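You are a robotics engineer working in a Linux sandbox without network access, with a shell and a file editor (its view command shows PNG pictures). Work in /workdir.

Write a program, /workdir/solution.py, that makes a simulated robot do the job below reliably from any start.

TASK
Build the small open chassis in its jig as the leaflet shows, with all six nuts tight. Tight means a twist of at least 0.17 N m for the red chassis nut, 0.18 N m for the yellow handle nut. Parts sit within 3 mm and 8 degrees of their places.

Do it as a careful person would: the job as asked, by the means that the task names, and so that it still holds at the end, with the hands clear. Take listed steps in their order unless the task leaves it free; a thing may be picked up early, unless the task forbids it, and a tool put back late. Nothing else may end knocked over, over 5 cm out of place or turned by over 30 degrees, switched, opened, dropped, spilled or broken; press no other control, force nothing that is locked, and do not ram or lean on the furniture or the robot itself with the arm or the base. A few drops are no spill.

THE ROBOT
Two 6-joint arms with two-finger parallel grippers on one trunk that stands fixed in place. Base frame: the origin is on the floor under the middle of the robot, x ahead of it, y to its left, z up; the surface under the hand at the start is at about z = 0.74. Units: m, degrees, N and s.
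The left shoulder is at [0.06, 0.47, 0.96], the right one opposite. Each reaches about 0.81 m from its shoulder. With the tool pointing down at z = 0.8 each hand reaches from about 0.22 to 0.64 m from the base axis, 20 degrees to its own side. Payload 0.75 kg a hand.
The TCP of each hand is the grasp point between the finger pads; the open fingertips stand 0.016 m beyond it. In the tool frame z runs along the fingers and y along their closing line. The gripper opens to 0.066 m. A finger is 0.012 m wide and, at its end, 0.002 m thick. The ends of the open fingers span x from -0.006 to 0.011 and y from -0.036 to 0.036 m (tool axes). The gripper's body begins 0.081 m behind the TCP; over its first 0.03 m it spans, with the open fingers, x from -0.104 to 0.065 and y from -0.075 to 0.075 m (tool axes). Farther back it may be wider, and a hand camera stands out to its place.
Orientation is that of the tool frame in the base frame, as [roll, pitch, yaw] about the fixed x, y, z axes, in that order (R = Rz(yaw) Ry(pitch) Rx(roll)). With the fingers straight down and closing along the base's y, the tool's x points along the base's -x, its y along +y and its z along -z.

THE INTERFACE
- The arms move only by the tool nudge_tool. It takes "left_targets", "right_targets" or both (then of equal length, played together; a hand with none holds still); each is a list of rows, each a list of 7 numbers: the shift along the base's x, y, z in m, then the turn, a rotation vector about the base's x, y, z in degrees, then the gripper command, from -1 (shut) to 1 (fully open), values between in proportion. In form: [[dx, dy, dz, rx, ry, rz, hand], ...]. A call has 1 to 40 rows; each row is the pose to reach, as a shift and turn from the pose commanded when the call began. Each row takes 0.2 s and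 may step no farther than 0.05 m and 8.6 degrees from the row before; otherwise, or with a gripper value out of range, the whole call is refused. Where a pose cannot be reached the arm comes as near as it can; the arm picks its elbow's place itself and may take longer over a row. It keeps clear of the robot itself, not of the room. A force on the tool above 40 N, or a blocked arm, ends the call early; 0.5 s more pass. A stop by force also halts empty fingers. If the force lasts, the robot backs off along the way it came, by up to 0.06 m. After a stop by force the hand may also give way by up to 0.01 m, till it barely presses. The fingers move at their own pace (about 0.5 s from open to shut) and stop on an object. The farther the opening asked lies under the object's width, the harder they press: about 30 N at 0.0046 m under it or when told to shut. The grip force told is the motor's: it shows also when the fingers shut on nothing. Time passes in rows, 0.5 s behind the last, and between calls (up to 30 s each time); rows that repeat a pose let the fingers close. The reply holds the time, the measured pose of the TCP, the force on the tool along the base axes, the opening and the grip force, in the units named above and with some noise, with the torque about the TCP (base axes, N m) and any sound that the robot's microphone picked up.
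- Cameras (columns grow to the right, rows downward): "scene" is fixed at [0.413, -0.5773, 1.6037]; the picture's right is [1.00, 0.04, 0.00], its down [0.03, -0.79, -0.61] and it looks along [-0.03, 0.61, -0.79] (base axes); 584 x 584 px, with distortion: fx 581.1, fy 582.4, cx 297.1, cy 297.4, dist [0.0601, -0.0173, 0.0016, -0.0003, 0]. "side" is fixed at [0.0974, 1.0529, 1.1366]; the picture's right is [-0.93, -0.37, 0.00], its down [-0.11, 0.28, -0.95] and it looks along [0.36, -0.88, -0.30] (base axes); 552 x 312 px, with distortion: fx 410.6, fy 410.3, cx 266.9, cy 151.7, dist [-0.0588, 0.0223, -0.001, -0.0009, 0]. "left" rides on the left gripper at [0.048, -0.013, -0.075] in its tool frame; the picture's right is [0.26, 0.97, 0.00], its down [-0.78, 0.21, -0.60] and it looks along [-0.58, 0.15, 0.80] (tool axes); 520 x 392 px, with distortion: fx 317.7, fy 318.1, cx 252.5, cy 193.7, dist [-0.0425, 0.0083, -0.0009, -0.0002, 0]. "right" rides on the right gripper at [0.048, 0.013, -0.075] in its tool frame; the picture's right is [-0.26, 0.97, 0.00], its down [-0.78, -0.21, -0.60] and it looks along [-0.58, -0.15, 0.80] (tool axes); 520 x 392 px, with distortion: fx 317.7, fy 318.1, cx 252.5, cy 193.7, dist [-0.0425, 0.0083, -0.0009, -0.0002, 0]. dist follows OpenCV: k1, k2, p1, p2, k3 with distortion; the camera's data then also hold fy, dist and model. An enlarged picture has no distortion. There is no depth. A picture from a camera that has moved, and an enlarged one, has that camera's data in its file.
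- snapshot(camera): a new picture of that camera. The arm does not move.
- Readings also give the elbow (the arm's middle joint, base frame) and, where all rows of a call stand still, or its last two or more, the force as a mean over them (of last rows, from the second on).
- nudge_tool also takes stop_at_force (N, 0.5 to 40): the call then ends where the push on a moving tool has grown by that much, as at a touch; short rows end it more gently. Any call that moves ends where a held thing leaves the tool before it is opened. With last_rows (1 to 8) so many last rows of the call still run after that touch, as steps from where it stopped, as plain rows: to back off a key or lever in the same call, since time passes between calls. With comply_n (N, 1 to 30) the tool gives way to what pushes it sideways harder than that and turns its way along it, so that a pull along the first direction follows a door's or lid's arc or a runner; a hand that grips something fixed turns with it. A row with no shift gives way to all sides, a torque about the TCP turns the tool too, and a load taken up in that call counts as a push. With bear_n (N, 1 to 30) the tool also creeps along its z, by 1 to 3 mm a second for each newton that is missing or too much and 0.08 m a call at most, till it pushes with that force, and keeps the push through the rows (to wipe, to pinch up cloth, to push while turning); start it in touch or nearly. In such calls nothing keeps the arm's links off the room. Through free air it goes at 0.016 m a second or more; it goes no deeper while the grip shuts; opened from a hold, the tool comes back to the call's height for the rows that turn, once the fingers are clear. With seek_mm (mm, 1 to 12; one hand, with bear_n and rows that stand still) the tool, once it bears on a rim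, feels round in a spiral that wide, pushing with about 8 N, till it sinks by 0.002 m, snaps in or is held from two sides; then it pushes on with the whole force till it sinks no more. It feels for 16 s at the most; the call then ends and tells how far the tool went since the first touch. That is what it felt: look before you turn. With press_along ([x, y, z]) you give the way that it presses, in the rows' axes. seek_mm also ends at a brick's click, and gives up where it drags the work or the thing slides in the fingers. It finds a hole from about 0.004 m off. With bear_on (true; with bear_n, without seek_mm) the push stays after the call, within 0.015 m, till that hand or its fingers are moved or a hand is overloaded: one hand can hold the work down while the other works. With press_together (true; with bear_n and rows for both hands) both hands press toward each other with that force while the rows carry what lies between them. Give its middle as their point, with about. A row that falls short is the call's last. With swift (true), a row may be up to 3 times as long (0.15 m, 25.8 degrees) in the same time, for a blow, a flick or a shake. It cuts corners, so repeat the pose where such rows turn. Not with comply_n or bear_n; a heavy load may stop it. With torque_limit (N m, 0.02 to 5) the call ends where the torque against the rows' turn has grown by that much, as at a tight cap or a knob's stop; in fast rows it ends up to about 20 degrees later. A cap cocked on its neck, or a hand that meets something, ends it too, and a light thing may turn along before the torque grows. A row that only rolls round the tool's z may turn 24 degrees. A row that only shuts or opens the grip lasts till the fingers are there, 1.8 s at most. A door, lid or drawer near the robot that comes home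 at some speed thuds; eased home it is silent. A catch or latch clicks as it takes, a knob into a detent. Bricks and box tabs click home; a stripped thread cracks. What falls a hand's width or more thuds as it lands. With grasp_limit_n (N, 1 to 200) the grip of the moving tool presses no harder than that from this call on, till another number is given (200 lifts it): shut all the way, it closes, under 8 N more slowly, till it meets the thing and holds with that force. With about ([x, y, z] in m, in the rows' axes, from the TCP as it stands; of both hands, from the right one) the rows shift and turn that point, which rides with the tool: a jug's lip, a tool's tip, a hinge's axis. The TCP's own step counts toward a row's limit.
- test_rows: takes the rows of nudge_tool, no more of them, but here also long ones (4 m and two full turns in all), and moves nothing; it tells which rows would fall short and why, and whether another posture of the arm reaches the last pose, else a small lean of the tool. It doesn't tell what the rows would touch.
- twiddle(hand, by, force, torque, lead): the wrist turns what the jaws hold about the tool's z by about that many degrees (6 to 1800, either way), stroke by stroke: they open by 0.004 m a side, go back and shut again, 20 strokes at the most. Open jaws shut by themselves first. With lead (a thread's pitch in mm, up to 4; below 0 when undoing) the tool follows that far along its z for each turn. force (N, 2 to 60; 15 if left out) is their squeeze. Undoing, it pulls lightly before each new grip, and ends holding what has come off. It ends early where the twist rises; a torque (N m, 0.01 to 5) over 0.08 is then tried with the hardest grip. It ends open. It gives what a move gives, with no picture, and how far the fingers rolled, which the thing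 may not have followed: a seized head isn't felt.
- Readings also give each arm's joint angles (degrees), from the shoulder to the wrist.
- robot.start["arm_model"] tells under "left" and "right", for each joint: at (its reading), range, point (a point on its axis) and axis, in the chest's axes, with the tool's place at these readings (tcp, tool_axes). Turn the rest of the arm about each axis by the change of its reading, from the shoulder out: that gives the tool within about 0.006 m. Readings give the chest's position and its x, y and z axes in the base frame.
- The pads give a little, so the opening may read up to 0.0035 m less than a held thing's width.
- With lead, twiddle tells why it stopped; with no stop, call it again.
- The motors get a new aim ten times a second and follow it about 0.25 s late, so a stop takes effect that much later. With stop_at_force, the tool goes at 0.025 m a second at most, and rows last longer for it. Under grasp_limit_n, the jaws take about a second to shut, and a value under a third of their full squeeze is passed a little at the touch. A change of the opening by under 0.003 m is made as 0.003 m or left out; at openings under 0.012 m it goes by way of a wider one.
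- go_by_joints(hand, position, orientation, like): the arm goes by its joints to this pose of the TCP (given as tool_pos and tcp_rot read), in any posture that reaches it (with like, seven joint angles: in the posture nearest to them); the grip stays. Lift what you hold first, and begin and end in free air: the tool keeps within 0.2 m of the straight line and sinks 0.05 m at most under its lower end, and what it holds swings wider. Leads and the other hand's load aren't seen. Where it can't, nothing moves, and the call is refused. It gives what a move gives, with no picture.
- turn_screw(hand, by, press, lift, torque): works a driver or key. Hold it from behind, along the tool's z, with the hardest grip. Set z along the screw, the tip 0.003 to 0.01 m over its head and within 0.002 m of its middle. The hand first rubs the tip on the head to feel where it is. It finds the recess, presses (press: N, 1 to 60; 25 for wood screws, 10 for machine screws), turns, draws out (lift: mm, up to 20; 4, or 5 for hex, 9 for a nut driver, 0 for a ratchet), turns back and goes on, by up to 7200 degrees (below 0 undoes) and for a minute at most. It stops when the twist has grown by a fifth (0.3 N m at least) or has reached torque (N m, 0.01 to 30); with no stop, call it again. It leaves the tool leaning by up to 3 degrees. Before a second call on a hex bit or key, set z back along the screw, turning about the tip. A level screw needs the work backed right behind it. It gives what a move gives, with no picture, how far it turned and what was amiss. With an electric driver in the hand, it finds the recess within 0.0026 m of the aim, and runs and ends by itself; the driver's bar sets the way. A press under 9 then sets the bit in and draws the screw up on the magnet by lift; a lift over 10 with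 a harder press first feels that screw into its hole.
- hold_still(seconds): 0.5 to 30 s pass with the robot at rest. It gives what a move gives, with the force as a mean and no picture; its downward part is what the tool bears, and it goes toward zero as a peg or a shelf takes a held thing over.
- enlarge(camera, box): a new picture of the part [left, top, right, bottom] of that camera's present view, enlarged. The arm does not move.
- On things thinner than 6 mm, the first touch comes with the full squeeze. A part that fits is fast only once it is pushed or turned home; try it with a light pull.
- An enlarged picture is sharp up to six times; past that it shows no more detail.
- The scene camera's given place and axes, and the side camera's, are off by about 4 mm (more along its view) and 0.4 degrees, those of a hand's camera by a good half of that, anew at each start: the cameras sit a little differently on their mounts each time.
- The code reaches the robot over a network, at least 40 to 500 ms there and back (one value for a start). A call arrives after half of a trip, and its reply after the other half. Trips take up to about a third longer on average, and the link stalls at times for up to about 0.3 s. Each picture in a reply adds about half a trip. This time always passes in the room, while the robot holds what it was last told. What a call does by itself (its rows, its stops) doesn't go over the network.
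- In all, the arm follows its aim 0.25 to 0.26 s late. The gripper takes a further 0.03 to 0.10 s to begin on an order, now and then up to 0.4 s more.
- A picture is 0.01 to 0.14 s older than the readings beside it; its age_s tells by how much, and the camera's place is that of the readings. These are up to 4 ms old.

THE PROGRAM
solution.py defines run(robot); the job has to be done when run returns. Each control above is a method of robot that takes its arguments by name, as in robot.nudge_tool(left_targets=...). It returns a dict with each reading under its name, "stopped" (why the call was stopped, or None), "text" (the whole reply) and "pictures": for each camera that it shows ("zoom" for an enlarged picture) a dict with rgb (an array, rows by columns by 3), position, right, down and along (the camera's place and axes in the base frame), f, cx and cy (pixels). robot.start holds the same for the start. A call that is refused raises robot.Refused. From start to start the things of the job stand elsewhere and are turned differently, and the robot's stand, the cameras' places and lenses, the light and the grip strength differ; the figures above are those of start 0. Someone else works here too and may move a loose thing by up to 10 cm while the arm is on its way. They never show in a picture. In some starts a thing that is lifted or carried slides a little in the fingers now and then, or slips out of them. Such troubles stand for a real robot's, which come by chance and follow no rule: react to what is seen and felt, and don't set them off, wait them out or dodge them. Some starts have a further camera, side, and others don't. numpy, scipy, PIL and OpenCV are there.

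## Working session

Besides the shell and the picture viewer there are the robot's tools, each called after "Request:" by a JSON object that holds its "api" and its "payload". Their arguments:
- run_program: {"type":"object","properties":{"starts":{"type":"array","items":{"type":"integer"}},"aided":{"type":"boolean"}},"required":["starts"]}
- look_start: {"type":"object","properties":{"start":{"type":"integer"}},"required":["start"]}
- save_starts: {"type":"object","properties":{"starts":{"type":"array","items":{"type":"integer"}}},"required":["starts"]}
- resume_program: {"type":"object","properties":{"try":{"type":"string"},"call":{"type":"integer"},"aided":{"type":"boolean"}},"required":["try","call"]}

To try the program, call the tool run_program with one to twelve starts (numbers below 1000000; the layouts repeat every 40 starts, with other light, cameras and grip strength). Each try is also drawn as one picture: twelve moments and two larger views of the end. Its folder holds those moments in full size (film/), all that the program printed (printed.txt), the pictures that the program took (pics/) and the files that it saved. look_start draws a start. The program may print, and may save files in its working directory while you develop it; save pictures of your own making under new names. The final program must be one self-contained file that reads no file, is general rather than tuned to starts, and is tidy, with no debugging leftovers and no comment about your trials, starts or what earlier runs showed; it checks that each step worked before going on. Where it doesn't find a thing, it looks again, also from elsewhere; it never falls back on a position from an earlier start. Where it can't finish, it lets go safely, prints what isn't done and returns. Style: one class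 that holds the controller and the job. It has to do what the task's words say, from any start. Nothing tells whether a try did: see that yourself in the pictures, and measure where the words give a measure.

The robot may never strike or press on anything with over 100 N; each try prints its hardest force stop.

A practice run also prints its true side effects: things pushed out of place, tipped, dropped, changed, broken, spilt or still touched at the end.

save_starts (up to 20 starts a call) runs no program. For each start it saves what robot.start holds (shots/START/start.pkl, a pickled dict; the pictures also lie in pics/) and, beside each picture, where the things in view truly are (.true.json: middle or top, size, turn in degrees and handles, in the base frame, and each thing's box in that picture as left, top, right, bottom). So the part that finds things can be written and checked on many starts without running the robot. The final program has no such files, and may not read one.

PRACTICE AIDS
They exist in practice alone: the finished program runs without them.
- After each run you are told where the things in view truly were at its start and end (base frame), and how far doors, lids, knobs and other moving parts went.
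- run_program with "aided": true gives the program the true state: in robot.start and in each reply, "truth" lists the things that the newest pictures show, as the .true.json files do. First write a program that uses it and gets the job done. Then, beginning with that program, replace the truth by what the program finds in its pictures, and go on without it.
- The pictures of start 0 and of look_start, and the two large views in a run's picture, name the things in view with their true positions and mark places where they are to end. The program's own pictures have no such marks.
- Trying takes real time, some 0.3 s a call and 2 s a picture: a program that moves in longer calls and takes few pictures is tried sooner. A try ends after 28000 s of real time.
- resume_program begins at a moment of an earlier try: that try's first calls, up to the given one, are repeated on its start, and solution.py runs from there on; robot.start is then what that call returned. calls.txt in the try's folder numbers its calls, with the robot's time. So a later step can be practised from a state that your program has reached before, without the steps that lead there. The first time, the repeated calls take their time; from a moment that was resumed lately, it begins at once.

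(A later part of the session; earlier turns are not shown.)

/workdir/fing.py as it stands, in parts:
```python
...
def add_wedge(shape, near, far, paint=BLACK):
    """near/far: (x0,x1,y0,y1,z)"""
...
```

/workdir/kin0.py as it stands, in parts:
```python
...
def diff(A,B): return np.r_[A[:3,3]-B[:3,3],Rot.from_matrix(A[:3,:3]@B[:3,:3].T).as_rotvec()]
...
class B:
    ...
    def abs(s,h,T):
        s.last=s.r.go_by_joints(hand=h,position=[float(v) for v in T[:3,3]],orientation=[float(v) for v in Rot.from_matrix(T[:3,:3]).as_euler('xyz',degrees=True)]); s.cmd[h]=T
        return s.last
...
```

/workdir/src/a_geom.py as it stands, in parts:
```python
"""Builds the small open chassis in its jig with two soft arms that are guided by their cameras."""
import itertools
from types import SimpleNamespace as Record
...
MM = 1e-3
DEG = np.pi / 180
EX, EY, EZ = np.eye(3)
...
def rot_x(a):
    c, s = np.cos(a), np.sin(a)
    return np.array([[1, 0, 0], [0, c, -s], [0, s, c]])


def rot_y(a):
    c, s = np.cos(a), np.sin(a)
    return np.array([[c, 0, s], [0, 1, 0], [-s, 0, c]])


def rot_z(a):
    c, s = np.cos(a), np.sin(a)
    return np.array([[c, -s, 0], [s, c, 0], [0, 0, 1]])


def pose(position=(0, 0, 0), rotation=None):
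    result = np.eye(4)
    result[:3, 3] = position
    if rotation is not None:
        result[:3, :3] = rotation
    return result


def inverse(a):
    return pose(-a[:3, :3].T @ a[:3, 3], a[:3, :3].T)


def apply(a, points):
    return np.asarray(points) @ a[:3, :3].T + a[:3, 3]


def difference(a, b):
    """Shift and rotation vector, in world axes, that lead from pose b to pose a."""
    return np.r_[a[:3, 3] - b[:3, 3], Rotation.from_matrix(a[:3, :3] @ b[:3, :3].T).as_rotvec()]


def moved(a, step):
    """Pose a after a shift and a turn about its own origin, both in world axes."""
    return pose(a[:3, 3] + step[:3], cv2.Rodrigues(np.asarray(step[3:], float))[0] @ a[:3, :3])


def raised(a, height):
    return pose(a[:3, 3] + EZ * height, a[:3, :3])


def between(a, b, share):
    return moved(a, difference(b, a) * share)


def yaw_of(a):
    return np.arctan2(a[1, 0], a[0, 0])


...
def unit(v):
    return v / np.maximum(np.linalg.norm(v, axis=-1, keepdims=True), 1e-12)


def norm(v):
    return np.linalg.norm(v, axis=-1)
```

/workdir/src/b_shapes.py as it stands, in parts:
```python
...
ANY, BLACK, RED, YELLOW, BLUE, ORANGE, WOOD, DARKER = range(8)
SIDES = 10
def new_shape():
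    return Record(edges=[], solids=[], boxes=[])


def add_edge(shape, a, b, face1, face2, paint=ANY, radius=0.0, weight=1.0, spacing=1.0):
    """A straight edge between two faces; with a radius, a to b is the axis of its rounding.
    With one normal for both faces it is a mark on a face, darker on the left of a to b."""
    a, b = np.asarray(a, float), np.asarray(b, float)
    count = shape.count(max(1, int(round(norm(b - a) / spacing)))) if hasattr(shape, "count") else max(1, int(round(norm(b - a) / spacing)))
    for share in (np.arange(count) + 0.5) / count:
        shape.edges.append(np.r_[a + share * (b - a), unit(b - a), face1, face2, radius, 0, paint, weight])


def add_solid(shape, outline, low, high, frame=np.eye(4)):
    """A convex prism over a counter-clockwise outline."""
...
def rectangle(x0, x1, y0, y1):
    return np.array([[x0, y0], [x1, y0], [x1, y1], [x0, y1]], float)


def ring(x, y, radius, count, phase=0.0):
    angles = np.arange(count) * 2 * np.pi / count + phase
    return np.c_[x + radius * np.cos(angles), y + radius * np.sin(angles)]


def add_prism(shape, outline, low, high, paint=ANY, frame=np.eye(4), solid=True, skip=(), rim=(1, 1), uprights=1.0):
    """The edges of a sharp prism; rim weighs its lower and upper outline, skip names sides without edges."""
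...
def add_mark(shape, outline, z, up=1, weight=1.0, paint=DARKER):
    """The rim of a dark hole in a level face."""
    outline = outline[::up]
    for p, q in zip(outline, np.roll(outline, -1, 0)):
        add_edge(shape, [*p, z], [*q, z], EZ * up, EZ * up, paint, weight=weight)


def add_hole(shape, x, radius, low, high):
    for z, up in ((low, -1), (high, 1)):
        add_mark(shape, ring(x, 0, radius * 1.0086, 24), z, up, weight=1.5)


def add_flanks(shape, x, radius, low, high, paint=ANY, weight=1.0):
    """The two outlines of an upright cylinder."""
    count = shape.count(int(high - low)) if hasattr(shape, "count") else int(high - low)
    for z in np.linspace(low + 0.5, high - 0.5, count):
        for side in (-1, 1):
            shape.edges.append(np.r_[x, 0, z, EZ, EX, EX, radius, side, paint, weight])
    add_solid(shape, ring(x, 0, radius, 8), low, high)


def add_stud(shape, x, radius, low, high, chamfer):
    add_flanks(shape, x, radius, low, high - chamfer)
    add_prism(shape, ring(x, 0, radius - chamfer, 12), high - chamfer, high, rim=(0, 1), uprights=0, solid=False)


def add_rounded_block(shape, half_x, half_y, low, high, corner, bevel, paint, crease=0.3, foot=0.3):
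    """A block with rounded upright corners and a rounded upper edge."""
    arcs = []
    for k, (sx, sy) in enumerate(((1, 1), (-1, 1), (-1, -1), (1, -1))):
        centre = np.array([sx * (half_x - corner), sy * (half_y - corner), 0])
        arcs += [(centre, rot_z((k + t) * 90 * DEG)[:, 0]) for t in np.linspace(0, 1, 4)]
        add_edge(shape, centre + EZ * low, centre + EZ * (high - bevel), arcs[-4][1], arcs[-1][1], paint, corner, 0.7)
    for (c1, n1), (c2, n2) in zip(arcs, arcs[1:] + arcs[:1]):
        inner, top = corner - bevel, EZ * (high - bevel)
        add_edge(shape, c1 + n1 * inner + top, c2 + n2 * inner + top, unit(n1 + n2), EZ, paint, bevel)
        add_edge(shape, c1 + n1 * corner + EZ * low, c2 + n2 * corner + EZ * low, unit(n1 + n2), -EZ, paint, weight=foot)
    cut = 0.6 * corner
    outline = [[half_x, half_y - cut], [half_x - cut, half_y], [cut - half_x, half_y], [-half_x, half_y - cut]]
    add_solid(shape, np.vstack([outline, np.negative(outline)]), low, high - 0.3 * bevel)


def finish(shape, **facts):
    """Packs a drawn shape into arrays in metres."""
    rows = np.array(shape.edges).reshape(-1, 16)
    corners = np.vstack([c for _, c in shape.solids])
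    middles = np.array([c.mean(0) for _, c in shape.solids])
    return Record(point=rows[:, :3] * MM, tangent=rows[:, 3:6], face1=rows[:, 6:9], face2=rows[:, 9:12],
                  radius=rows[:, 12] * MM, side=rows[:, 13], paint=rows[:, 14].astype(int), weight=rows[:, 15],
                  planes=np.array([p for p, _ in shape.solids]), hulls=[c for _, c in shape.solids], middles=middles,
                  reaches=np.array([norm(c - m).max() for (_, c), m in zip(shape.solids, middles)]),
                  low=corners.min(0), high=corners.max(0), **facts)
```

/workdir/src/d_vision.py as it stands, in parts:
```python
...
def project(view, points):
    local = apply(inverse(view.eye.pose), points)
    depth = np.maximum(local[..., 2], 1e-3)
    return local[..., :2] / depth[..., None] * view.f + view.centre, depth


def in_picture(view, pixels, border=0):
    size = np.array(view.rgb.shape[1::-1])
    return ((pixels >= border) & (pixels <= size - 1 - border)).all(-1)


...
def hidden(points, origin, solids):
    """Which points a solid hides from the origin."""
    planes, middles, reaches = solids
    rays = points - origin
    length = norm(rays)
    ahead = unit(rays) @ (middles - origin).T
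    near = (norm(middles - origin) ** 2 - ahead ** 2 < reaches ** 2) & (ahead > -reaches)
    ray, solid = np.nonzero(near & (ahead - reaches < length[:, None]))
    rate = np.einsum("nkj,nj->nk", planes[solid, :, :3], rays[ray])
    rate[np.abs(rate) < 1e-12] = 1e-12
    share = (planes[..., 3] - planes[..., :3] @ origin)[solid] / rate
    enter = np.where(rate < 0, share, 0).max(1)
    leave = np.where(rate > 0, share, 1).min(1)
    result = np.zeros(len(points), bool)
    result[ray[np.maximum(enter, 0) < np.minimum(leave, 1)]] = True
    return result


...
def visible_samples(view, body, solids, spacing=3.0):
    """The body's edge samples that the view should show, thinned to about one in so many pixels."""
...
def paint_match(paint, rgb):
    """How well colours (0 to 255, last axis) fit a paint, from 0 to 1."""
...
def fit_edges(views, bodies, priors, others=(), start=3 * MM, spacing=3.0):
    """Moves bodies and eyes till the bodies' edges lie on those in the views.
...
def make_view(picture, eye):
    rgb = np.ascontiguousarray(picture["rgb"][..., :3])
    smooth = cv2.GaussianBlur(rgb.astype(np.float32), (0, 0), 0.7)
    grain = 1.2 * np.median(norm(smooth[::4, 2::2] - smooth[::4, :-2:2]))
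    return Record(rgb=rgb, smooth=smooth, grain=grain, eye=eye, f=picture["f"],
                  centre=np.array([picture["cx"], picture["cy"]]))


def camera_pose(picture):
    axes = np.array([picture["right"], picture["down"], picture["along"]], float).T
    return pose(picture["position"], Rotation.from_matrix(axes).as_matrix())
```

View /workdir/pics/m1.png

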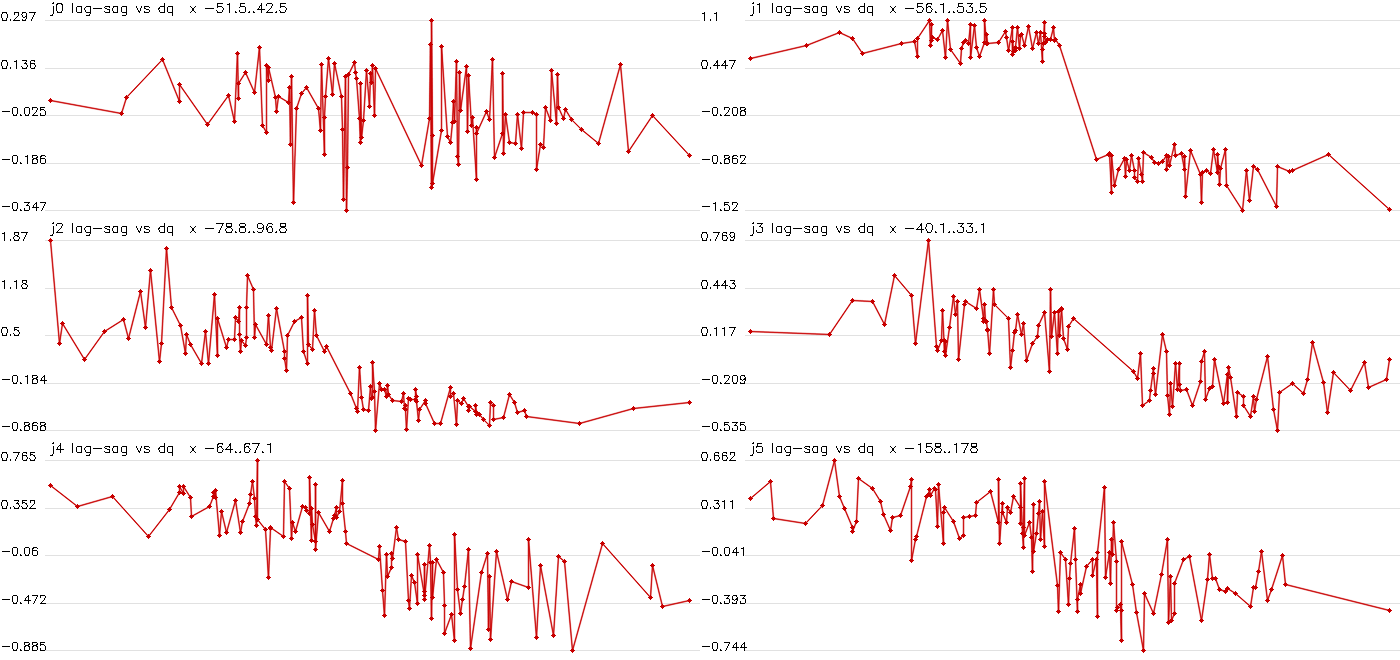

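```bash
cd /workdir && cp src/c_parts.py dimparts.py && cp src/b_shapes.py dimshapes.py && python3 - <<'E'
import re
s=open('src/b_shapes.py').read()
s=s.replace('''    count = shape.count(max(1, int(round(norm(b - a) / spacing)))) if hasattr(shape, "count") else max(1, int(round(norm(b - a) / spacing)))
''','''    count = max(1, int(round(norm(b - a) / spacing)))
''')
s=s.replace('''    count = shape.count(int(high - low)) if hasattr(shape, "count") else int(high - low)
    for z in np.linspace(low + 0.5, high - 0.5, count):''','''    for z in np.linspace(low + 0.5, high - 0.5, int(high - low)):''')
s=s.replace("def add_rounded_block(shape, half_x, half_y, low, high, corner, bevel, paint, crease=0.3, foot=0.3):","def add_rounded_block(shape, half_x, half_y, low, high, corner, bevel, paint, foot=0.3):")
s=s.replace("return Record(edges=[], solids=[], boxes=[])","return Record(edges=[], solids=[])")
s=s.replace('''def finish(shape''','''def add_wedge(shape, near, far, edges=True):
    """A black taper between two level rectangles, each given as x0, x1, y0, y1, z."""
    a, b = (np.c_[rectangle(*end[:4]), [end[4]] * 4] for end in (near, far))
    sides = unit(np.cross(np.roll(a, -1, 0) - a, b - a))
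    sides *= np.sign(((a - (a + b).mean(0) / 2) * sides).sum(1))[:, None]
    up = EZ * np.sign(near[4] - far[4])
    for i in range(4 * edges):
        add_edge(shape, a[i], b[i], sides[i - 1], sides[i], BLACK, spacing=0.5)
        add_edge(shape, a[i], a[(i + 1) % 4], sides[i], up, BLACK, spacing=0.25)
    planes = np.c_[np.vstack([sides, up, -up]), np.r_[(sides * a).sum(1), up @ a[0], -up @ b[0]] * MM]
    shape.solids.append((planes[np.arange(SIDES) % 6], np.vstack([a, b]) * MM))


def finish(shape''')
open('src/b_shapes.py','w').write(s)
E
cat > src/c_parts.py <<'E'
# ---------------------------------------------------------------- the kit (mm; a part's origin is under its middle)

JIG_TOP, FOOT_TOP, STUD_TOP, RAIL, POST_TOP, UPRIGHT = 7.4, 14.3, 67.0, 20.0, 102.8, 60.0


def draw_jig():
    shape = new_shape()
    add_rounded_block(shape, 90, 125, 0, JIG_TOP, 8, 1, WOOD)
    for x, y in itertools.product((-60, 60), (-90, 90)):
        add_prism(shape, rectangle(x - 16.4, x + 16.4, y - 16.4, y + 16.4), JIG_TOP, JIG_TOP + 5, solid=False,
                  rim=(0.5, 0.7), uprights=0.5)
    for y in (-114, 114):
        add_mark(shape, ring(0, y, 4.5, 24), JIG_TOP + 0.5, paint=ANY)
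    return finish(shape)


def draw_foot():
    shape = new_shape()
    add_rounded_block(shape, 12, 12, 2.8, FOOT_TOP, 2, 1.3, ANY, foot=1.0)
    add_rounded_block(shape, 12, 12, 0, 2.8, 2, 0.01, BLACK)
    add_stud(shape, 0, 2.97, FOOT_TOP, STUD_TOP, 0.9)
    return finish(shape)


def draw_rail(half):
    shape = new_shape()
    add_prism(shape, rectangle(20 - half, half - 20, -10, 10), 0, RAIL, BLACK, skip=(1, 3), rim=(0.3, 0.7))
    for k in (-1, 1):
        add_prism(shape, rectangle(*sorted((k * (half - 20), k * half)), -10, 10), 0, RAIL, rim=(0.5, 1))
        add_hole(shape, k * (half - 10), 3.3, 0, RAIL)
    return shape


def draw_long_rail():
    shape = draw_rail(100)
    for x in (-35, 35):
        add_stud(shape, x, 2.35, RAIL, 29.7, 0.8)
    return finish(shape)


def draw_cross_rail():
    shape = draw_rail(70)
    add_stud(shape, 0, 2.4, RAIL, POST_TOP, 0.8)
    for k in (-1, 1):
        add_prism(shape, rectangle(*sorted((k * 10.3, k * 13)), -9.4, 9.4), RAIL, 26.5, rim=(0.3, 0.3), uprights=0.3)
    return finish(shape)


def draw_upright():
    shape = new_shape()
    turns = [rot_z(k * 90 * DEG) for k in range(4)]
    quarter = np.array([[10, -9], [10, -3.5], [2.8, -1], [2.8, 1], [10, 3.5], [10, 9]])
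    add_prism(shape, np.vstack([quarter @ turn[:2, :2].T for turn in turns]), 0, UPRIGHT, solid=False, rim=(0.3, 1.5),
              uprights=0.3)
    for turn in turns:
        add_solid(shape, [[1, 2.8], [2.8, 1], [10, 3.5], [10, 9], [9, 10], [3.5, 10]], 0, UPRIGHT, pose(rotation=turn))
    add_solid(shape, rectangle(-4, 4, -4, 4), 0, UPRIGHT)
    bore = np.array([[2.87, -1.43], [2.87, 1.43]])
    add_mark(shape, np.vstack([bore @ turn[:2, :2].T for turn in turns]), UPRIGHT, weight=1.5)
    return finish(shape)


def draw_carrier():
    shape = new_shape()
    add_prism(shape, rectangle(-70, 70, -9, 9), 0, 9, BLUE, rim=(0.7, 1))
    for k in (-1, 1):
        add_hole(shape, k * 60, 3.1, 0, 9)
        add_prism(shape, ring(k * 38, 0, 3.5, 6), 9, 16, rim=(0.5, 0.5), uprights=0.5)
    return finish(shape)


def draw_handle():
    shape = new_shape()
    for k in (-1, 1):
        add_prism(shape, rectangle(*sorted((k * 79, k * 101)), -10, 10), 0, 10, ORANGE, skip=(2 + k,), rim=(0.7, 1))
        add_hole(shape, k * 90, 3.45, 0, 10)
        add_prism(shape, rectangle(*sorted((k * 64, k * 79)), -8, 8), 0, 10, ORANGE, skip=(1, 3), rim=(0.7, 0.7))
        slope = pose([k * 48.3, 0, 17.6], rot_y(k * np.arctan2(25.2, 31.9)))
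        add_prism(shape, rectangle(-20.3, 20.3, -8, 8), -5, 5, ORANGE, slope, skip=(1, 3), rim=(0.1, 0.1))
    add_prism(shape, rectangle(-32.4, 32.4, -8, 8), 25.2, 35.2, ORANGE, skip=(1, 3), rim=(0.3, 0.3))
    return finish(shape)


def draw_nut(radius, height, paint):
    shape = new_shape()
    add_prism(shape, ring(0, 0, radius, 48), 0, height, paint, solid=False, rim=(0.7, 1), uprights=0)
    add_flanks(shape, 0, radius + 0.3, 0, height, paint, 0.5)
    add_hole(shape, 0, 3.3, 0, height)
    return finish(shape)


SHAPES = dict(jig=draw_jig(), foot=draw_foot(), long=draw_long_rail(), cross=draw_cross_rail(), upright=draw_upright(),
              carrier=draw_carrier(), handle=draw_handle(), red=draw_nut(11.6, 11, RED), yellow=draw_nut(14.5, 11.8, YELLOW))


def new_body(kind, where):
    return Record(kind=kind, shape=SHAPES[kind], pose=where)


E
cat > src/e_arm.py <<'E'
# ---------------------------------------------------------------- the arms (shoulder at the origin, six joints)

UPPER_ARM, KINK, FOREARM, WRIST = np.hypot(0.3, 0.06), np.arctan2(0.3, 0.06), 0.3, 0.2
TOOL_AXES = rot_y(90 * DEG)
LOWEST = np.array([-170, -95, 16, -150, 12, -168]) * DEG
HIGHEST = np.array([170, 68, 170, 150, 121, 168]) * DEG
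FULL_GAP = 66 * MM


def links(q):
    """Frames of the upper arm, the forearm and the tool; the first two run along their x."""
    upper = rot_z(q[0]) @ rot_y(q[1] - KINK)
    fore = rot_z(q[0]) @ rot_y(q[1] + q[2] - 90 * DEG)
    hand = fore @ rot_x(q[3]) @ rot_y(q[4]) @ rot_x(q[5])
    elbow = upper[:, 0] * UPPER_ARM
    return pose(rotation=upper), pose(elbow, fore), pose(elbow + fore[:, 0] * FOREARM + hand[:, 0] * WRIST, hand @ TOOL_AXES)


def forward(q):
    return links(q)[2]


def joints_for(tool):
    """Joint angles for one tool pose or a stack of them; too far off, the arm is stretched toward it."""
    wrist = tool[..., :3, 3] - WRIST * tool[..., :3, 2]
    swing, span = np.arctan2(wrist[..., 1], wrist[..., 0]), norm(wrist)
    rise = np.arcsin(wrist[..., 2] / span)
    rise = rise + np.arccos(np.clip((UPPER_ARM ** 2 + span ** 2 - FOREARM ** 2) / (2 * UPPER_ARM * span), -1, 1))
    bend = np.pi - np.arccos(np.clip((UPPER_ARM ** 2 + FOREARM ** 2 - span ** 2) / (2 * UPPER_ARM * FOREARM), -1, 1))
    fore = Rotation.from_euler("ZY", np.stack([swing, bend - rise], -1).reshape(-1, 2)).as_matrix()
    m = np.swapaxes(fore.reshape(tool[..., :3, :3].shape), -1, -2) @ tool[..., :3, :3] @ TOOL_AXES.T
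    return np.stack([swing, KINK - rise, bend + 90 * DEG - KINK, np.arctan2(m[..., 1, 0], -m[..., 2, 0]),
                     np.arccos(np.clip(m[..., 0, 0], -1, 1)), np.arctan2(m[..., 0, 1], m[..., 0, 2])], -1)


def leeway(q):
    """How far the joints stay from their limits."""
    return np.minimum(q - LOWEST, HIGHEST - q).min(-1)


def joint_axes(q):
    """A point on each joint's axis, the axes, and the tool's pose."""
    upper, fore, tool = links(q)
    wrist = tool[:3, 3] - WRIST * tool[:3, 2]
    points = np.array([0 * EZ, 0 * EZ, fore[:3, 3], wrist, wrist, wrist])
    pitch = fore[:3, :3] @ rot_x(q[3])[:, 1]
    return points, np.array([EZ, upper[:3, 1], upper[:3, 1], fore[:3, 0], pitch, tool[:3, 2]]), tool


def jacobian(q):
    points, axes, tool = joint_axes(q)
    return np.hstack([np.cross(axes, tool[:3, 3] - points), axes]).T


def loads(q):
    """The turning load of the arm's own weight on each joint, as weight times lever in rough units."""
    points, axes, tool = joint_axes(q)
    masses = ((points[2], 0.45, 2), (points[3], 1.0, 3), (apply(tool, [-0.02, 0, -0.11]), 1.2, 6))
    return sum(weight * (np.cross(spot - points, -EZ) * axes).sum(1) * (np.arange(6) < count) for spot, weight, count in masses)


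SAG = np.array([0, 1.0, 0.8, 5.0, 2.0, 8.0]) * DEG
FRICTION = np.array([0.06, 0.3, 0.3, 0.21, 0.25, 0.25]) * DEG
LOAD_FRICTION = np.array([0, 0.45, 0.4, 0.1, 0.5, 0.2])


def trailing(q, way):
    """By how much the soft joints come to rest beside their aim after moving the given way."""
    sag = SAG * loads(q)
    return sag - way * (FRICTION + LOAD_FRICTION * np.abs(sag))


def tool_turn(yaw, lean=0.0):
    """Fingers down and closing square to the yaw, their tips leant toward it."""
    return rot_z(yaw) @ rot_y(-lean) @ np.diag([-1.0, 1.0, -1.0])


@functools.lru_cache(maxsize=None)
def draw_gripper(gap):
    """The gripper in its tool frame, at a gap in mm."""
    shape = new_shape()
    for k in (-1, 1):
        def section(x0, x1, y0, y1, z):
            return (x0, x1, *sorted((k * (gap / 2 + y0), k * (gap / 2 + y1))), z)
        add_wedge(shape, section(-2, 8, 0.08, 1.7, 16), section(-18.6, 17.1, 4.7, 22.1, -30))
        add_wedge(shape, section(-18.6, 17.1, 4.7, 22.1, -30), section(-30, 26, 6, 26, -52), edges=False)
        add_wedge(shape, section(-30, 26, 6, 26, -52), section(-30, 26, 0, 26, -74), edges=False)
    add_solid(shape, rectangle(-25, 25, -77, 77), -100, -76)
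    add_solid(shape, rectangle(-112, -25, -30, 30), -140, -90)
    add_solid(shape, rectangle(-35, 35, -40, 40), -215, -100)
    return finish(shape)


def draw_camera(side):
    shape = new_shape()
    add_solid(shape, rectangle(25, 65, side * 12 - 15, side * 12 + 15), -100, -69)
    return finish(shape)


def draw_link(length, radius):
    shape = new_shape()
    add_solid(shape, ring(0, 0, radius, 8), -0.5 * radius, length / MM + 0.5 * radius, pose(rotation=TOOL_AXES))
    return finish(shape)


CAMERA_SHAPES = dict(left=draw_camera(-1), right=draw_camera(1))
LINK_SHAPES = draw_link(UPPER_ARM, 60), draw_link(FOREARM, 50)


E
sed -i 's/^import itertools/import functools\nimport itertools/' src/a_geom.py
tail -c 200 src/d_vision.py | cat -A | tail -3; grep -n "import" src/a_geom.py; cat cal1.py
```

```text
    return pose(picture["position"], Rotation.from_matrix(axes).as_matrix())$
$
$
2:import functools
3:import itertools
4:from types import SimpleNamespace as Record
6:import cv2
7:import numpy as np
8:from scipy.spatial.transform import Rotation
from dev import *
import kin0,sys
S={k:finish(f(DIM,new_shape())) for k,f in DRAW.items()}
for run,y in (('008_start0',0.145),('008_start2',0.0)):
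    L=pickle.load(open(f'runs/{run}/log.pkl','rb'))
    jig=Record(shape=S['jig'],pose=pose([0.475,y,0.74]))
    eye=Record(pose=camera_pose(L[1]['pic'])); vs=[make_view(l['pic'],eye) for l in L if l['tag']=='scenejig']
    print([(l['pic']['f'],l['pic']['cx'],l['pic']['cy']) for l in L[:1]+L[6:7]])
    fit_edges(vs[:1],[jig],[(jig,jig.pose,[.02,.02,1e-5,1e-5,1e-5,.1])],start=8*MM)
    sets=fit_edges(vs,[jig],[(jig,jig.pose,[.02,.02,1e-5,1e-5,1e-5,.1]),(eye,eye.pose,[.004]*3+[.007]*3)],start=2*MM)
    print(jig.pose[:3,3]*1e3,yaw_of(jig.pose)/DEG,jig.match,difference(eye.pose,camera_pose(L[1]['pic']))*([1e3]*3+[1/DEG]*3))
    out=[];ims=[];corr={}
    for l in L:
        if l['tag'] not in('cal','hyst'): continue
        h=l['cam']; e0=camera_pose(l['pic']); eye=Record(pose=moved(e0,corr.get(h,np.zeros(6)))); v=make_view(l['pic'],eye)
        coarse(v,jig)
        sets=fit_edges([v],[jig],[(eye,e0,[0.02]*3+[0.1]*3)],start=6*MM)
        d=difference(eye.pose,e0)
        if eye.match>0.45: corr[h]=d
        out.append(dict(h=h,tag=l['tag'],e0=e0,e=eye.pose,cov=eye.covariance,match=eye.match,read=l['read'],pic=l['pic'],jig=jig.pose))
        ims.append(overlay(v,sets))
    print(np.array([o['match'] for o in out]))
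    pickle.dump((out,[(l['pic'],vs[0].eye.pose) for l in L if l['tag']=='scenejig']),open(f'cal_{run}.pkl','wb'))
tile(ims[::11],4,'pics/m1.png')
```

```bash
cd /workdir && cat >> src/d_vision.py <<'E'
def aim_roughly(view, body, span):
    """Turns the view's eye by the picture shift, up to span at the body, that lays most of its edges on edges."""
    samples = visible_samples(view, body, None, 4)
    if len(samples.pick) < 10:
        return
    reach = int(span * samples.scale.mean())
    height, width = view.rgb.shape[:2]
    slopes = cv2.Sobel(view.smooth, -1, 1, 0), cv2.Sobel(view.smooth, -1, 0, 1)
    sector = np.round(np.arctan2(samples.normal[:, 1], samples.normal[:, 0]) / np.pi * 8).astype(int) % 8
    votes = np.zeros((2 * reach + 1,) * 2, np.float32)
    for k in range(8):
        edges = np.pad(cv2.GaussianBlur(edge_strength(view.smooth, slopes, k * np.pi / 8), (0, 0), 2.0), reach)
        for (u, v), weight in zip(samples.pixels[sector == k].round().astype(int), samples.weight[sector == k]):
            votes += weight * edges[v:v + 2 * reach + 1, u:u + 2 * reach + 1]
    down, right = (np.array(np.unravel_index(votes.argmax(), votes.shape)) - reach) / view.f
    view.eye.pose = moved(view.eye.pose, np.r_[0, 0, 0, view.eye.pose[:3, :3] @ [down, -right, 0]])


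def edge_strength(image, slopes, angle):
    """From 0 to 1, how clearly the image steps along the given direction."""
    c, s = np.float32(np.cos(angle)), np.float32(np.sin(angle))
    along, across = norm(slopes[0] * c + slopes[1] * s), norm(slopes[1] * c - slopes[0] * s)
    contrast = np.maximum(along - across, 0) / (25 + image.mean(-1))
    return contrast / (contrast + 0.5)


def plan_view(view, height, xs, ys):
    """The view laid flat on a level plane; rows run along xs, columns along ys. Also tells which cells it holds."""
    points = np.stack(np.broadcast_arrays(xs[:, None], ys[None], height), -1)
    pixels, depth = project(view, points)
    image = cv2.remap(view.smooth, pixels.astype(np.float32), None, cv2.INTER_LINEAR, borderMode=cv2.BORDER_REPLICATE)
    return image, in_picture(view, pixels) & (depth > 0.02)


E
sed -i '/    height, width = view.rgb.shape\[:2\]/d' src/d_vision.py
cat > src/f1_motion.py <<'E'
# ---------------------------------------------------------------- the job

TABLE = 0.74
ERROR_SIZES = np.r_[[0.05] * 6, [8 * MM] * 3, [0.4 * DEG] * 3, [0.5 * DEG] * 3, [3 * DEG] * 3]
PARKED = dict(left=np.array([60, -35, 125, 0, 80, 0]) * DEG, right=np.array([-60, -35, 125, 0, 80, 0]) * DEG)


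class ChassisBuilder:
    """Holds what is known of arms, cameras and parts, and does the leaflet's steps with it."""

    def __init__(self, robot):
        self.robot = robot
        self.lenses = {name: Record(f=picture["f"], centre=np.array([picture["cx"], picture["cy"]]), rgb=picture["rgb"])
                       for name, picture in robot.start["pictures"].items()}
        self.eyes = {name: Record(pose=camera_pose(picture), deviations=np.r_[[5 * MM] * 3, [0.45 * DEG] * 3])
                     for name, picture in robot.start["pictures"].items() if name not in HANDS}
        self.arms = {hand: self.new_arm(hand, robot.start) for hand in HANDS}
        self.jig, self.parts = None, []
        self.read(robot.start)

    @staticmethod
    def new_arm(hand, start):
        model = start["arm_model"][hand]
        chest = pose(start["chest position"], np.array(start["chest axes"]).T)
        tool = chest @ pose(model["tcp"], Rotation.from_matrix(np.array(model["tool_axes"]).T).as_matrix())
        shoulder = pose(apply(chest, model["point"][1]))
        signs = np.array([-1, 1, 1, -1, 1, -1]) if model["axis"][0][2] < 0 else np.ones(6)
        mount = inverse(tool) @ camera_pose(start["pictures"][hand])
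        return Record(hand=hand, shoulder=shoulder, base=shoulder, signs=signs, given_mount=mount, mount=mount,
                      errors=np.zeros(len(ERROR_SIZES)), sightings=[], aim=None, way=np.ones(6), extra=np.zeros((6, 2)),
                      grip=1.0, held=None, grasp=None)

    # ------------------------------------------------------------ readings and where the tools truly are

    def call(self, name, **arguments):
        reply = getattr(self.robot, name)(**arguments)
        self.read(reply)
        return reply

    def read(self, reply):
        for hand, arm in self.arms.items():
            turn = Rotation.from_euler("xyz", reply[hand + "_tcp_rot"], degrees=True).as_matrix()
            told = inverse(arm.shoulder) @ pose(reply[hand + "_tool_pos"], turn)
            q = np.delete(reply[hand + "_joint angles"], 2) * DEG * arm.signs
            weights = np.r_[[DEG / MM] * 3, [1] * 3]
            arm.q = q + np.linalg.lstsq(np.vstack([jacobian(q) * weights[:, None], np.eye(6)]),
                                        np.r_[difference(told, forward(q)) * weights, np.zeros(6)], rcond=None)[0]
            arm.gap, arm.squeeze = reply[hand + "_finger_gap"], reply[hand + "_finger_force"]
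            arm.force, arm.torque = np.array(reply[hand + "_force"]), np.array(reply[hand + "_wrist_torque"])
            self.update_tool(arm)

    def update_tool(self, arm):
        arm.tool = self.tool_at(arm, arm.q)
        if arm.held:
            arm.held.pose = arm.tool @ arm.grasp

    @staticmethod
    def bent(errors, q):
        """The true joint angles behind their readings: each is set off, and gives under the arm's weight."""
        return q + errors[:6] + errors[12:] * loads(q)

    def tool_at(self, arm, q):
        return arm.base @ forward(self.bent(arm.errors, q))

    def joints_to(self, arm, tool):
        """The joint readings at which the tool truly has this pose."""
        true = joints_for(inverse(arm.base) @ tool)
        q = true - arm.errors[:6]
        return q - arm.errors[12:] * loads(q)

    def learn_sighting(self, arm, eye):
        """Refits the arm's errors with one more measured pose of its camera."""
        blur = np.diag(np.r_[[0.6 * MM] * 3, [0.1 * DEG] * 3] ** 2)
        arm.sightings.append((eye.q, eye.pose, np.linalg.inv(eye.covariance + blur)))
        for _ in range(3):
            matrix, vector = np.diag(ERROR_SIZES ** -2.0), -arm.errors * ERROR_SIZES ** -2.0
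            for q, seen, weight in arm.sightings:
                points, axes, tool = joint_axes(self.bent(arm.errors, q))
                camera = arm.base @ tool @ arm.mount
                points, axes = apply(arm.base, points), axes @ arm.base[:3, :3].T
                turns = np.hstack([np.cross(axes, camera[:3, 3] - points), axes]).T
                tips = np.hstack([np.cross(np.eye(3), camera[:3, 3] - points[0]), np.eye(3)]).T
                slopes = np.hstack([turns, np.eye(6)[:, :3], tips, turns * loads(q)])
                miss = difference(seen, camera)
                trust = 1 / (1 + miss @ weight @ miss / 30) if len(arm.sightings) > 3 else 1.0
                matrix += trust * slopes.T @ weight @ slopes
                vector += trust * slopes.T @ weight @ miss
            arm.errors = arm.errors + np.linalg.solve(matrix, vector)
            arm.base = moved(arm.shoulder, arm.errors[6:12])
        self.update_tool(arm)

    # ------------------------------------------------------------ moving

    def take_aim(self, arm):
        """Rows count from the commanded pose, which a move by joints to where the arm stands makes known."""
        aim = arm.q - trailing(arm.q, 0) - arm.extra.mean(1)
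        tool = arm.shoulder @ forward(aim)
        self.call("go_by_joints", hand=arm.hand, position=tool[:3, 3].tolist(),
                  orientation=Rotation.from_matrix(tool[:3, :3]).as_euler("xyz", degrees=True).tolist(),
                  like=np.insert(aim * arm.signs / DEG, 2, 0).tolist())
        arm.aim, arm.sure = aim, True

    def aims_for(self, arm, path):
        """Motor aims that drag the joints along a path in spite of their sag and friction."""
        aims, aim, reached, way = [], arm.aim, arm.q, arm.way
        for q in path:
            moving = np.abs(q - reached) > np.where((q - reached) * way > 0, 0.015, 0.035) * DEG
            way = np.where(moving, np.sign(q - reached), way)
            reached = np.where(moving, q, reached)
            aim = np.where(moving, q - trailing(q, way) - arm.extra[np.arange(6), (way > 0) * 1], aim)
            aims.append(aim)
        arm.way = way
        return aims

    def follow(self, arm, path, grips=None, learn=1.0, **options):
        """Plays a path of joint readings, a row each; tells whether it ran to its end."""
        grips = np.broadcast_to(arm.grip if grips is None else grips, len(path))
        began = arm.q
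        steps, before = [], arm.aim
        for aim, grip in zip(self.aims_for(arm, path), grips):
            size = difference(forward(aim), forward(before))
            count = int(max(norm(size[:3]) / 0.045, norm(size[3:]) / (7.8 * DEG)) / (3 if options.get("swift") else 1)) + 1
            steps += [(before + (aim - before) * k / count, float(grip)) for k in range(1, count + 1)]
            before = aim
        for first in range(0, len(steps), 40):
            shifts = [difference(forward(aim), forward(arm.aim)) for aim, _ in steps[first:first + 40]]
            rows = [[*shift[:3].tolist(), *(shift[3:] / DEG).tolist(), grip] for shift, (_, grip) in zip(shifts, steps[first:])]
            reply = self.call("nudge_tool", **{arm.hand + "_targets": rows}, **options)
            arm.aim, arm.grip = steps[first + len(rows) - 1]
            if reply["stopped"]:
                arm.aim, arm.sure = arm.q - trailing(arm.q, 0) - arm.extra.mean(1), False
                return False
        miss, side = arm.q - path[-1], (arm.way > 0) * 1
        short = (miss * arm.way < 0) & (np.abs(path[-1] - began) > 0.035 * DEG)
        arm.extra[np.arange(6), side] += learn * miss * (short | (np.abs(arm.q - began) > 0.05 * DEG))
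        return True

    def line(self, arm, tools, step, start=None):
        """Joint readings along straight legs through tool poses, in steps that ease off at the end."""
        tools = [arm.tool if start is None else start, *tools]
        lengths = [max(norm(d[:3]), 0.3 * norm(d[3:]), 1e-6) for d in map(difference, tools[1:], tools)]
        ends, path = np.r_[0, np.cumsum(lengths)], []
        for distance in paced(ends[-1], step):
            leg = min(np.searchsorted(ends, distance), len(lengths)) - 1
            path.append(self.joints_to(arm, between(tools[leg], tools[leg + 1], (distance - ends[leg]) / lengths[leg])))
        return path

    def sweep(self, arm, postures, step=0.045):
        """Joint readings along straight legs in joint space."""
        postures = np.array([arm.q, *postures])
        lengths = np.maximum(norm(np.diff(postures, axis=0) * [0.55, 0.5, 0.4, 0.3, 0.35, 0.33]), 1e-6)
        ends = np.r_[0, np.cumsum(lengths)]
        distances = paced(ends[-1], step)
        return list(np.array([np.interp(distances, ends, column) for column in postures.T]).T)

    def move(self, arm, *tools, step=0.02, **options):
        return self.follow(arm, self.line(arm, tools, step), **options)

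    def set_gap(self, arm, gap, rows=3, **options):
        """Moves only the fingers."""
        grip = float(np.clip(2 * gap / FULL_GAP - 1, -1, 1))
        self.call("nudge_tool", **{arm.hand + "_targets": [[0, 0, 0, 0, 0, 0, grip]] * rows}, **options)
        arm.grip = grip

    def pause(self, seconds=0.5):
        self.call("hold_still", seconds=seconds)

E
cat >> src/e_arm.py <<'E'
def paced(length, step):
    """Distances along a way, at most a step apart, that start and end gently."""
    count = max(2, int(np.ceil(1.4 * length / step)))
    speeds = np.minimum(1.0, np.minimum(np.arange(1, count + 1) / 2, (np.arange(count, 0, -1) / 3.5) ** 1.5))
    return np.cumsum(speeds) / speeds.sum() * length


E
cat > src/f2_seeing.py <<'E'
    # ------------------------------------------------------------ seeing

    def other(self, arm):
        return self.arms[HANDS[arm.hand == "left"]]

    def arm_bodies(self, arm, q=None, gap=None):
        """The gripper, its camera, the upper arm and the forearm."""
        upper, fore, tool = (arm.base @ frame for frame in links(self.bent(arm.errors, arm.q if q is None else q)))
        shapes = draw_gripper(round((arm.gap if gap is None else gap) / MM)), CAMERA_SHAPES[arm.hand], *LINK_SHAPES
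        return [Record(shape=shape, pose=frame, blur=2 * MM) for shape, frame in zip(shapes, (tool, tool, upper, fore))]

    def screens(self):
        """The robot, as far as it can hide things; a camera does not hide from itself."""
        return [body for arm in self.arms.values() for body in self.arm_bodies(arm)]

    def eye_of(self, camera):
        if camera in self.eyes:
            return self.eyes[camera]
        arm = self.arms[camera]
        return Record(pose=arm.tool @ arm.mount, q=arm.q, deviations=np.r_[[1.5 * MM] * 3, [0.25 * DEG] * 3])

    def window(self, camera, eye, points, margin):
        """The box of a camera's picture that holds the points with a margin round them, or None."""
        lens = self.lenses[camera]
        size = np.array(lens.rgb.shape[1::-1])
        pixels, depth = project(Record(eye=eye, f=lens.f, centre=lens.centre), points)
        room = (margin * lens.f / depth)[:, None]
        low, high = np.maximum((pixels - room).min(0), 0), np.minimum((pixels + room).max(0), size)
        if (high - low).min() < 8:
            return None
        span = np.ceil(size * np.clip(((high - low) / size).max(), 1 / 6, 1))
        corner = np.clip((low + high - span) / 2, 0, size - span).round()
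        return [int(v) for v in (*corner, *(corner + span))]

    def look(self, camera, points=None, margin=0.01, eye=None):
        """A new view from a camera, enlarged to the points if there are any."""
        eye = eye or self.eye_of(camera)
        whole = [0, 0, *self.lenses[camera].rgb.shape[1::-1]]
        box = whole if points is None else self.window(camera, eye, np.reshape(points, (-1, 3)), margin) or whole
        picture = next(iter(self.robot.enlarge(camera=camera, box=box)["pictures"].values()))
        if camera in self.arms:
            arm = self.arms[camera]
            tool = inverse(arm.shoulder) @ camera_pose(picture) @ inverse(arm.given_mount)
            arm.q = arm.q + np.linalg.lstsq(np.vstack([jacobian(arm.q), 0.02 * np.eye(6)]),
                                            np.r_[difference(tool, forward(arm.q)), np.zeros(6)], rcond=None)[0]
            self.update_tool(arm)
            eye.pose, eye.q = arm.tool @ arm.mount, arm.q
        return make_view(picture, eye)

    def find_jig(self):
        """Finds the wooden plate in the scene camera; its pose then is the frame that all else is measured in."""
        eye = self.eyes["scene"]
        xs, ys = np.arange(0.2, 0.8, 0.004), np.arange(-0.45, 0.55, 0.004)
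        image, valid = plan_view(self.look("scene"), TABLE + JIG_TOP * MM, xs, ys)
        wood = (paint_match(WOOD, image) * valid).astype(np.float32)
        score = cv2.boxFilter(wood, -1, (61, 43)) * 2.4 - cv2.boxFilter(wood, -1, (73, 55)) * 1.6
        i, j = np.unravel_index(score.argmax(), score.shape)
        guess = pose([xs[i], ys[j], TABLE])
        view = self.look("scene", box_corners(new_body("jig", guess)), 0.03)
        tries = [new_body("jig", guess @ pose(rotation=rot_z(yaw * DEG))) for yaw in (0, -8, 8)]
        for jig in tries:
            fit_edges([view], [jig], [(jig, jig.pose, on_table(0.02, 0.2))], start=8 * MM)
        self.jig = max(tries, key=lambda jig: jig.match)

    def calibrate_mount(self, arm):
        """Finds how the hand's camera truly sits, from the fingers' edges."""
        eye = Record(pose=arm.mount)
        view = self.look(arm.hand)
        view.eye = eye
        fingers = Record(shape=draw_gripper(round(arm.gap / MM, 1)), pose=np.eye(4))
        fit_edges([view], [fingers], [(eye, arm.given_mount, [1.7 * MM] * 3 + [0.15 * DEG] * 3)], start=4 * MM)
        if fingers.match > 0.3:
            arm.mount = eye.pose
        return fingers.match

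    def viewing_tool(self, arm, spot, distance, yaw, lean):
        """The tool pose whose camera sees a spot from a distance, a little above the middle of its picture."""
        turn = tool_turn(yaw, lean)
        return pose(spot - turn @ apply(arm.mount, unit(np.array([0, -0.12, 1])) * distance), turn)

    def sight_jig(self, arm, doubt):
        """Measures the hand's camera against the jig and learns the arm's errors from it."""
        view = self.look(arm.hand, box_corners(self.jig), doubt + 0.01)
        eye, expected = view.eye, view.eye.pose
        if doubt > 0.01:
            aim_roughly(view, self.jig, doubt)
        fit_edges([view], [self.jig], [(eye, expected, [0.02] * 3 + [0.1] * 3)], self.screens(), start=6 * MM)
        if eye.match > 0.42:
            self.learn_sighting(arm, eye)
        return eye.match

E
python3 - <<'E'
s=open('/workdir/src/d_vision.py').read()
s=s.replace('''    result[ray[np.maximum(enter, 0) < np.minimum(leave, 1)]] = True''','''    result[ray[(enter > 0) & (enter < np.minimum(leave, 1))]] = True''')
s=s.replace('''"""Which points a solid hides from the origin."""''','''"""Which points a solid hides from the origin; one that holds the origin hides nothing."""''')
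s+='''def box_corners(body):
    return apply(body.pose, list(itertools.product(*zip(body.shape.low, body.shape.high))))


def on_table(shift, turn, height=1e-5, tilt=1e-5):
    """Deviations of a pose that is free mainly in the table's plane."""
    return [shift, shift, height, tilt, tilt, turn]


'''
open('/workdir/src/d_vision.py','w').write(s)
s=open('/workdir/src/f2_seeing.py').read()
s=s.replace('''"""The robot, as far as it can hide things; a camera does not hide from itself."""''','''"""The robot, as far as it can hide things."""''')
open('/workdir/src/f2_seeing.py','w').write(s)
E
cat > build.py <<'E'
#!/usr/bin/env python3
"""build.py [extra files]: joins src/*.py and the extras into solution.py"""
import glob,sys
parts=[open(f).read() for f in sorted(glob.glob('/workdir/src/*.py'))]
out=sys.argv[1:] and sys.argv[1].startswith('-o') and sys.argv.pop(1)[2:] or 'solution.py'
parts+=['\n\n'+open(f).read() for f in sys.argv[1:]]
open('/workdir/'+out,'w').write(''.join(parts))
E
cat > dev.py <<'E'
import pickle,glob,sys,time
sys.path.insert(0,'/workdir')
exec(compile(''.join(open(f).read() for f in sorted(glob.glob('/workdir/src/*.py'))),'/workdir/joined.py','exec'))
open('/workdir/joined.py','w').write(''.join(open(f).read() for f in sorted(glob.glob('/workdir/src/*.py'))))
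exec(open('/workdir/devtools.py').read())
E
cat > devtools.py <<'E'
import pickle,glob,sys,time,json,os
sys.path.insert(0,'/workdir')
from util import tile, plot
np.set_printoptions(precision=2,suppress=True,linewidth=200)
U6=np.array([1e3]*3+[1/DEG]*3)
def undist(p):
    if p.get('dist') is None: return p
    K=np.array([[p['f'],0,p['cx']],[0,p['fy'],p['cy']],[0,0,1]]); K2=K.copy(); K2[1,1]=p['f']
    q=dict(p); q['rgb']=cv2.undistort(p['rgb'],K,np.array(p['dist']),None,K2); q['dist']=None; return q
def overlay(view,sets,k=1):
    im=cv2.resize(view.rgb,None,fx=k,fy=k,interpolation=cv2.INTER_CUBIC)
    for s in sets:
        if s.view is not view: continue
        px=(project(view,apply(s.body.pose,s.local))[0]+0.5)*k-0.5
        for p,t in zip(px,getattr(s,'trust',np.ones(len(px)))):
            cv2.circle(im,(int(round(p[0]*16)),int(round(p[1]*16))),10,(0,255,0) if t>0.4 else (255,0,255),-1,cv2.LINE_AA,4)
    return im
NAMES={'chassis foot':'foot','long black rail':'long','black cross rail':'cross','silver upright':'upright','blue board carrier':'carrier','orange carrying handle':'handle','red chassis nut':'red','yellow handle nut':'yellow'}
def true_bodies(things):
    return [new_body(NAMES[t['name']],pose([*t['centre'][:2],0.74],rot_z(t['yaw']*DEG))) for t in things if t['name'] in NAMES]
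_logf=[None]
def log(*a):
    if _logf[0] is None: _logf[0]=open('log.txt','w')
    print(*a,file=_logf[0],flush=True)
E
cat > exp1.py <<'E'
class X(ChassisBuilder):
    def call(s,name,**a):
        r=super().call(name,**a); s.reply=r
        if r['stopped']: log('STOPPED',r['stopped'])
        return r
    def setup(s):
        for a in s.arms.values():
            s.take_aim(a); log('mount',s.calibrate_mount(a),difference(a.mount,a.given_mount)*U6)
        for a in s.arms.values(): s.follow(a,s.sweep(a,[PARKED[a.hand]]),learn=0.3); log(a.tool[:3,3],(a.q-PARKED[a.hand])/DEG)
        s.find_jig(); log('jig',s.jig.pose[:3,3]*1e3,yaw_of(s.jig.pose)/DEG,s.jig.match)
        J=s.jig.pose[:3,3]
        for a in s.arms.values():
            az=np.arctan2(*(J-a.base[:3,3])[1::-1])
            for k,(d,yaw,lean) in enumerate(((0.36,0,10),(0.3,45,10),(0.3,-45,10),(0.25,0,-10),(0.33,0,35),(0.4,-20,-10),(0.28,20,25))):
                q=s.joints_to(a,s.viewing_tool(a,J,d,az+yaw*DEG,lean*DEG))
                if leeway(q)<0: log('skip',k); continue
                s.follow(a,s.sweep(a,[q]),learn=0.3); e=(a.q-q)/DEG; E=a.tool@a.mount; n=len(a.sightings)
                m=s.sight_jig(a,0.04 if n<2 else 0.008)
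                log(a.hand,k,a.tool[:3,3],e,round(m,2),difference(a.sightings[-1][1],E)*U6)
            log(a.errors[:6]/DEG,a.errors[6:12]*U6,a.errors[12:]/DEG,a.extra.T/DEG)
            s.follow(a,s.sweep(a,[PARKED[a.hand]]),learn=0.3)
def run(robot):
    s=X(robot); s.setup(); a=s.arms['left']; rng=np.random.default_rng(0); data=[]
    for n in range(24):
        while True:
            r=rng.uniform(0.3,0.68); az=rng.uniform(-50,0)*DEG
            T=pose([0.06+r*np.cos(az),0.47+r*np.sin(az),rng.uniform(0.89,0.93)],tool_turn(az+rng.uniform(-1,1),rng.uniform(0,30)*DEG))
            if leeway(s.joints_to(a,T))>2*DEG and T[0,3]<0.52: break
        s.follow(a,s.sweep(a,[s.joints_to(a,raised(T,0.05))]),learn=0.3)
        out=[]
        for k in range(6):
            q0=a.q; s.move(a,T,step=0.01); out.append(difference(a.tool,T)*U6); data.append((k,q0,a.q,a.aim,a.way,s.joints_to(a,T)))
        s.pause(); out.append(difference(a.tool,T)*U6)
        log(n,round(r,2),'\n',np.array(out).T)
    pickle.dump(data,open('lag.pkl','wb'))
E
python3 build.py devtools.py exp1.py && python3 - <<'E'
import sys; sys.path.insert(0,'/workdir')
from dev import *
r=pickle.load(open('shots/0/start.pkl','rb'))
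s=ChassisBuilder(Record(start=r))
for h,a in s.arms.items():
    print(a.tool[:3,3],r[h+'_tool_pos'],a.q/DEG,a.mount[:3,3]*1e3,(joints_for(forward(a.q))-a.q)/DEG, s.tool_at(a,PARKED[h])[:3,3],loads(a.q)); print(np.array(r['arm_model'][h]['axis'])[0])
    print(np.abs(jacobian(a.q)-np.array([difference(forward(a.q+1e-6*e),forward(a.q))/1e-6 for e in np.eye(6)]).T).max())
E
```

```text
[0.36 0.32 0.99] [0.3626, 0.3211, 0.9901] [-26.16  -2.08 105.96  -0.1   76.93 -26.02] [ 47.86 -11.51 -74.94] [ 0.  0. -0. -0.  0. -0.] [0.17 0.65 1.04] [ 0.    0.79  0.66 -0.01  0.02  0.  ]
[ 0.  0. -1.]
1.5144365972039053e-07
[ 0.29 -0.01  1.01] [0.2871, -0.0121, 1.0084] [63.56 33.65 50.27  0.09 97.07 63.24] [ 48.1   11.53 -75.04] [ 0.  0. -0. -0.  0.  0.] [ 0.17 -0.65  1.04] [ 0.    1.24  0.67  0.02  0.01 -0.  ]
[0. 0. 1.]
2.28780517690097e-07
```

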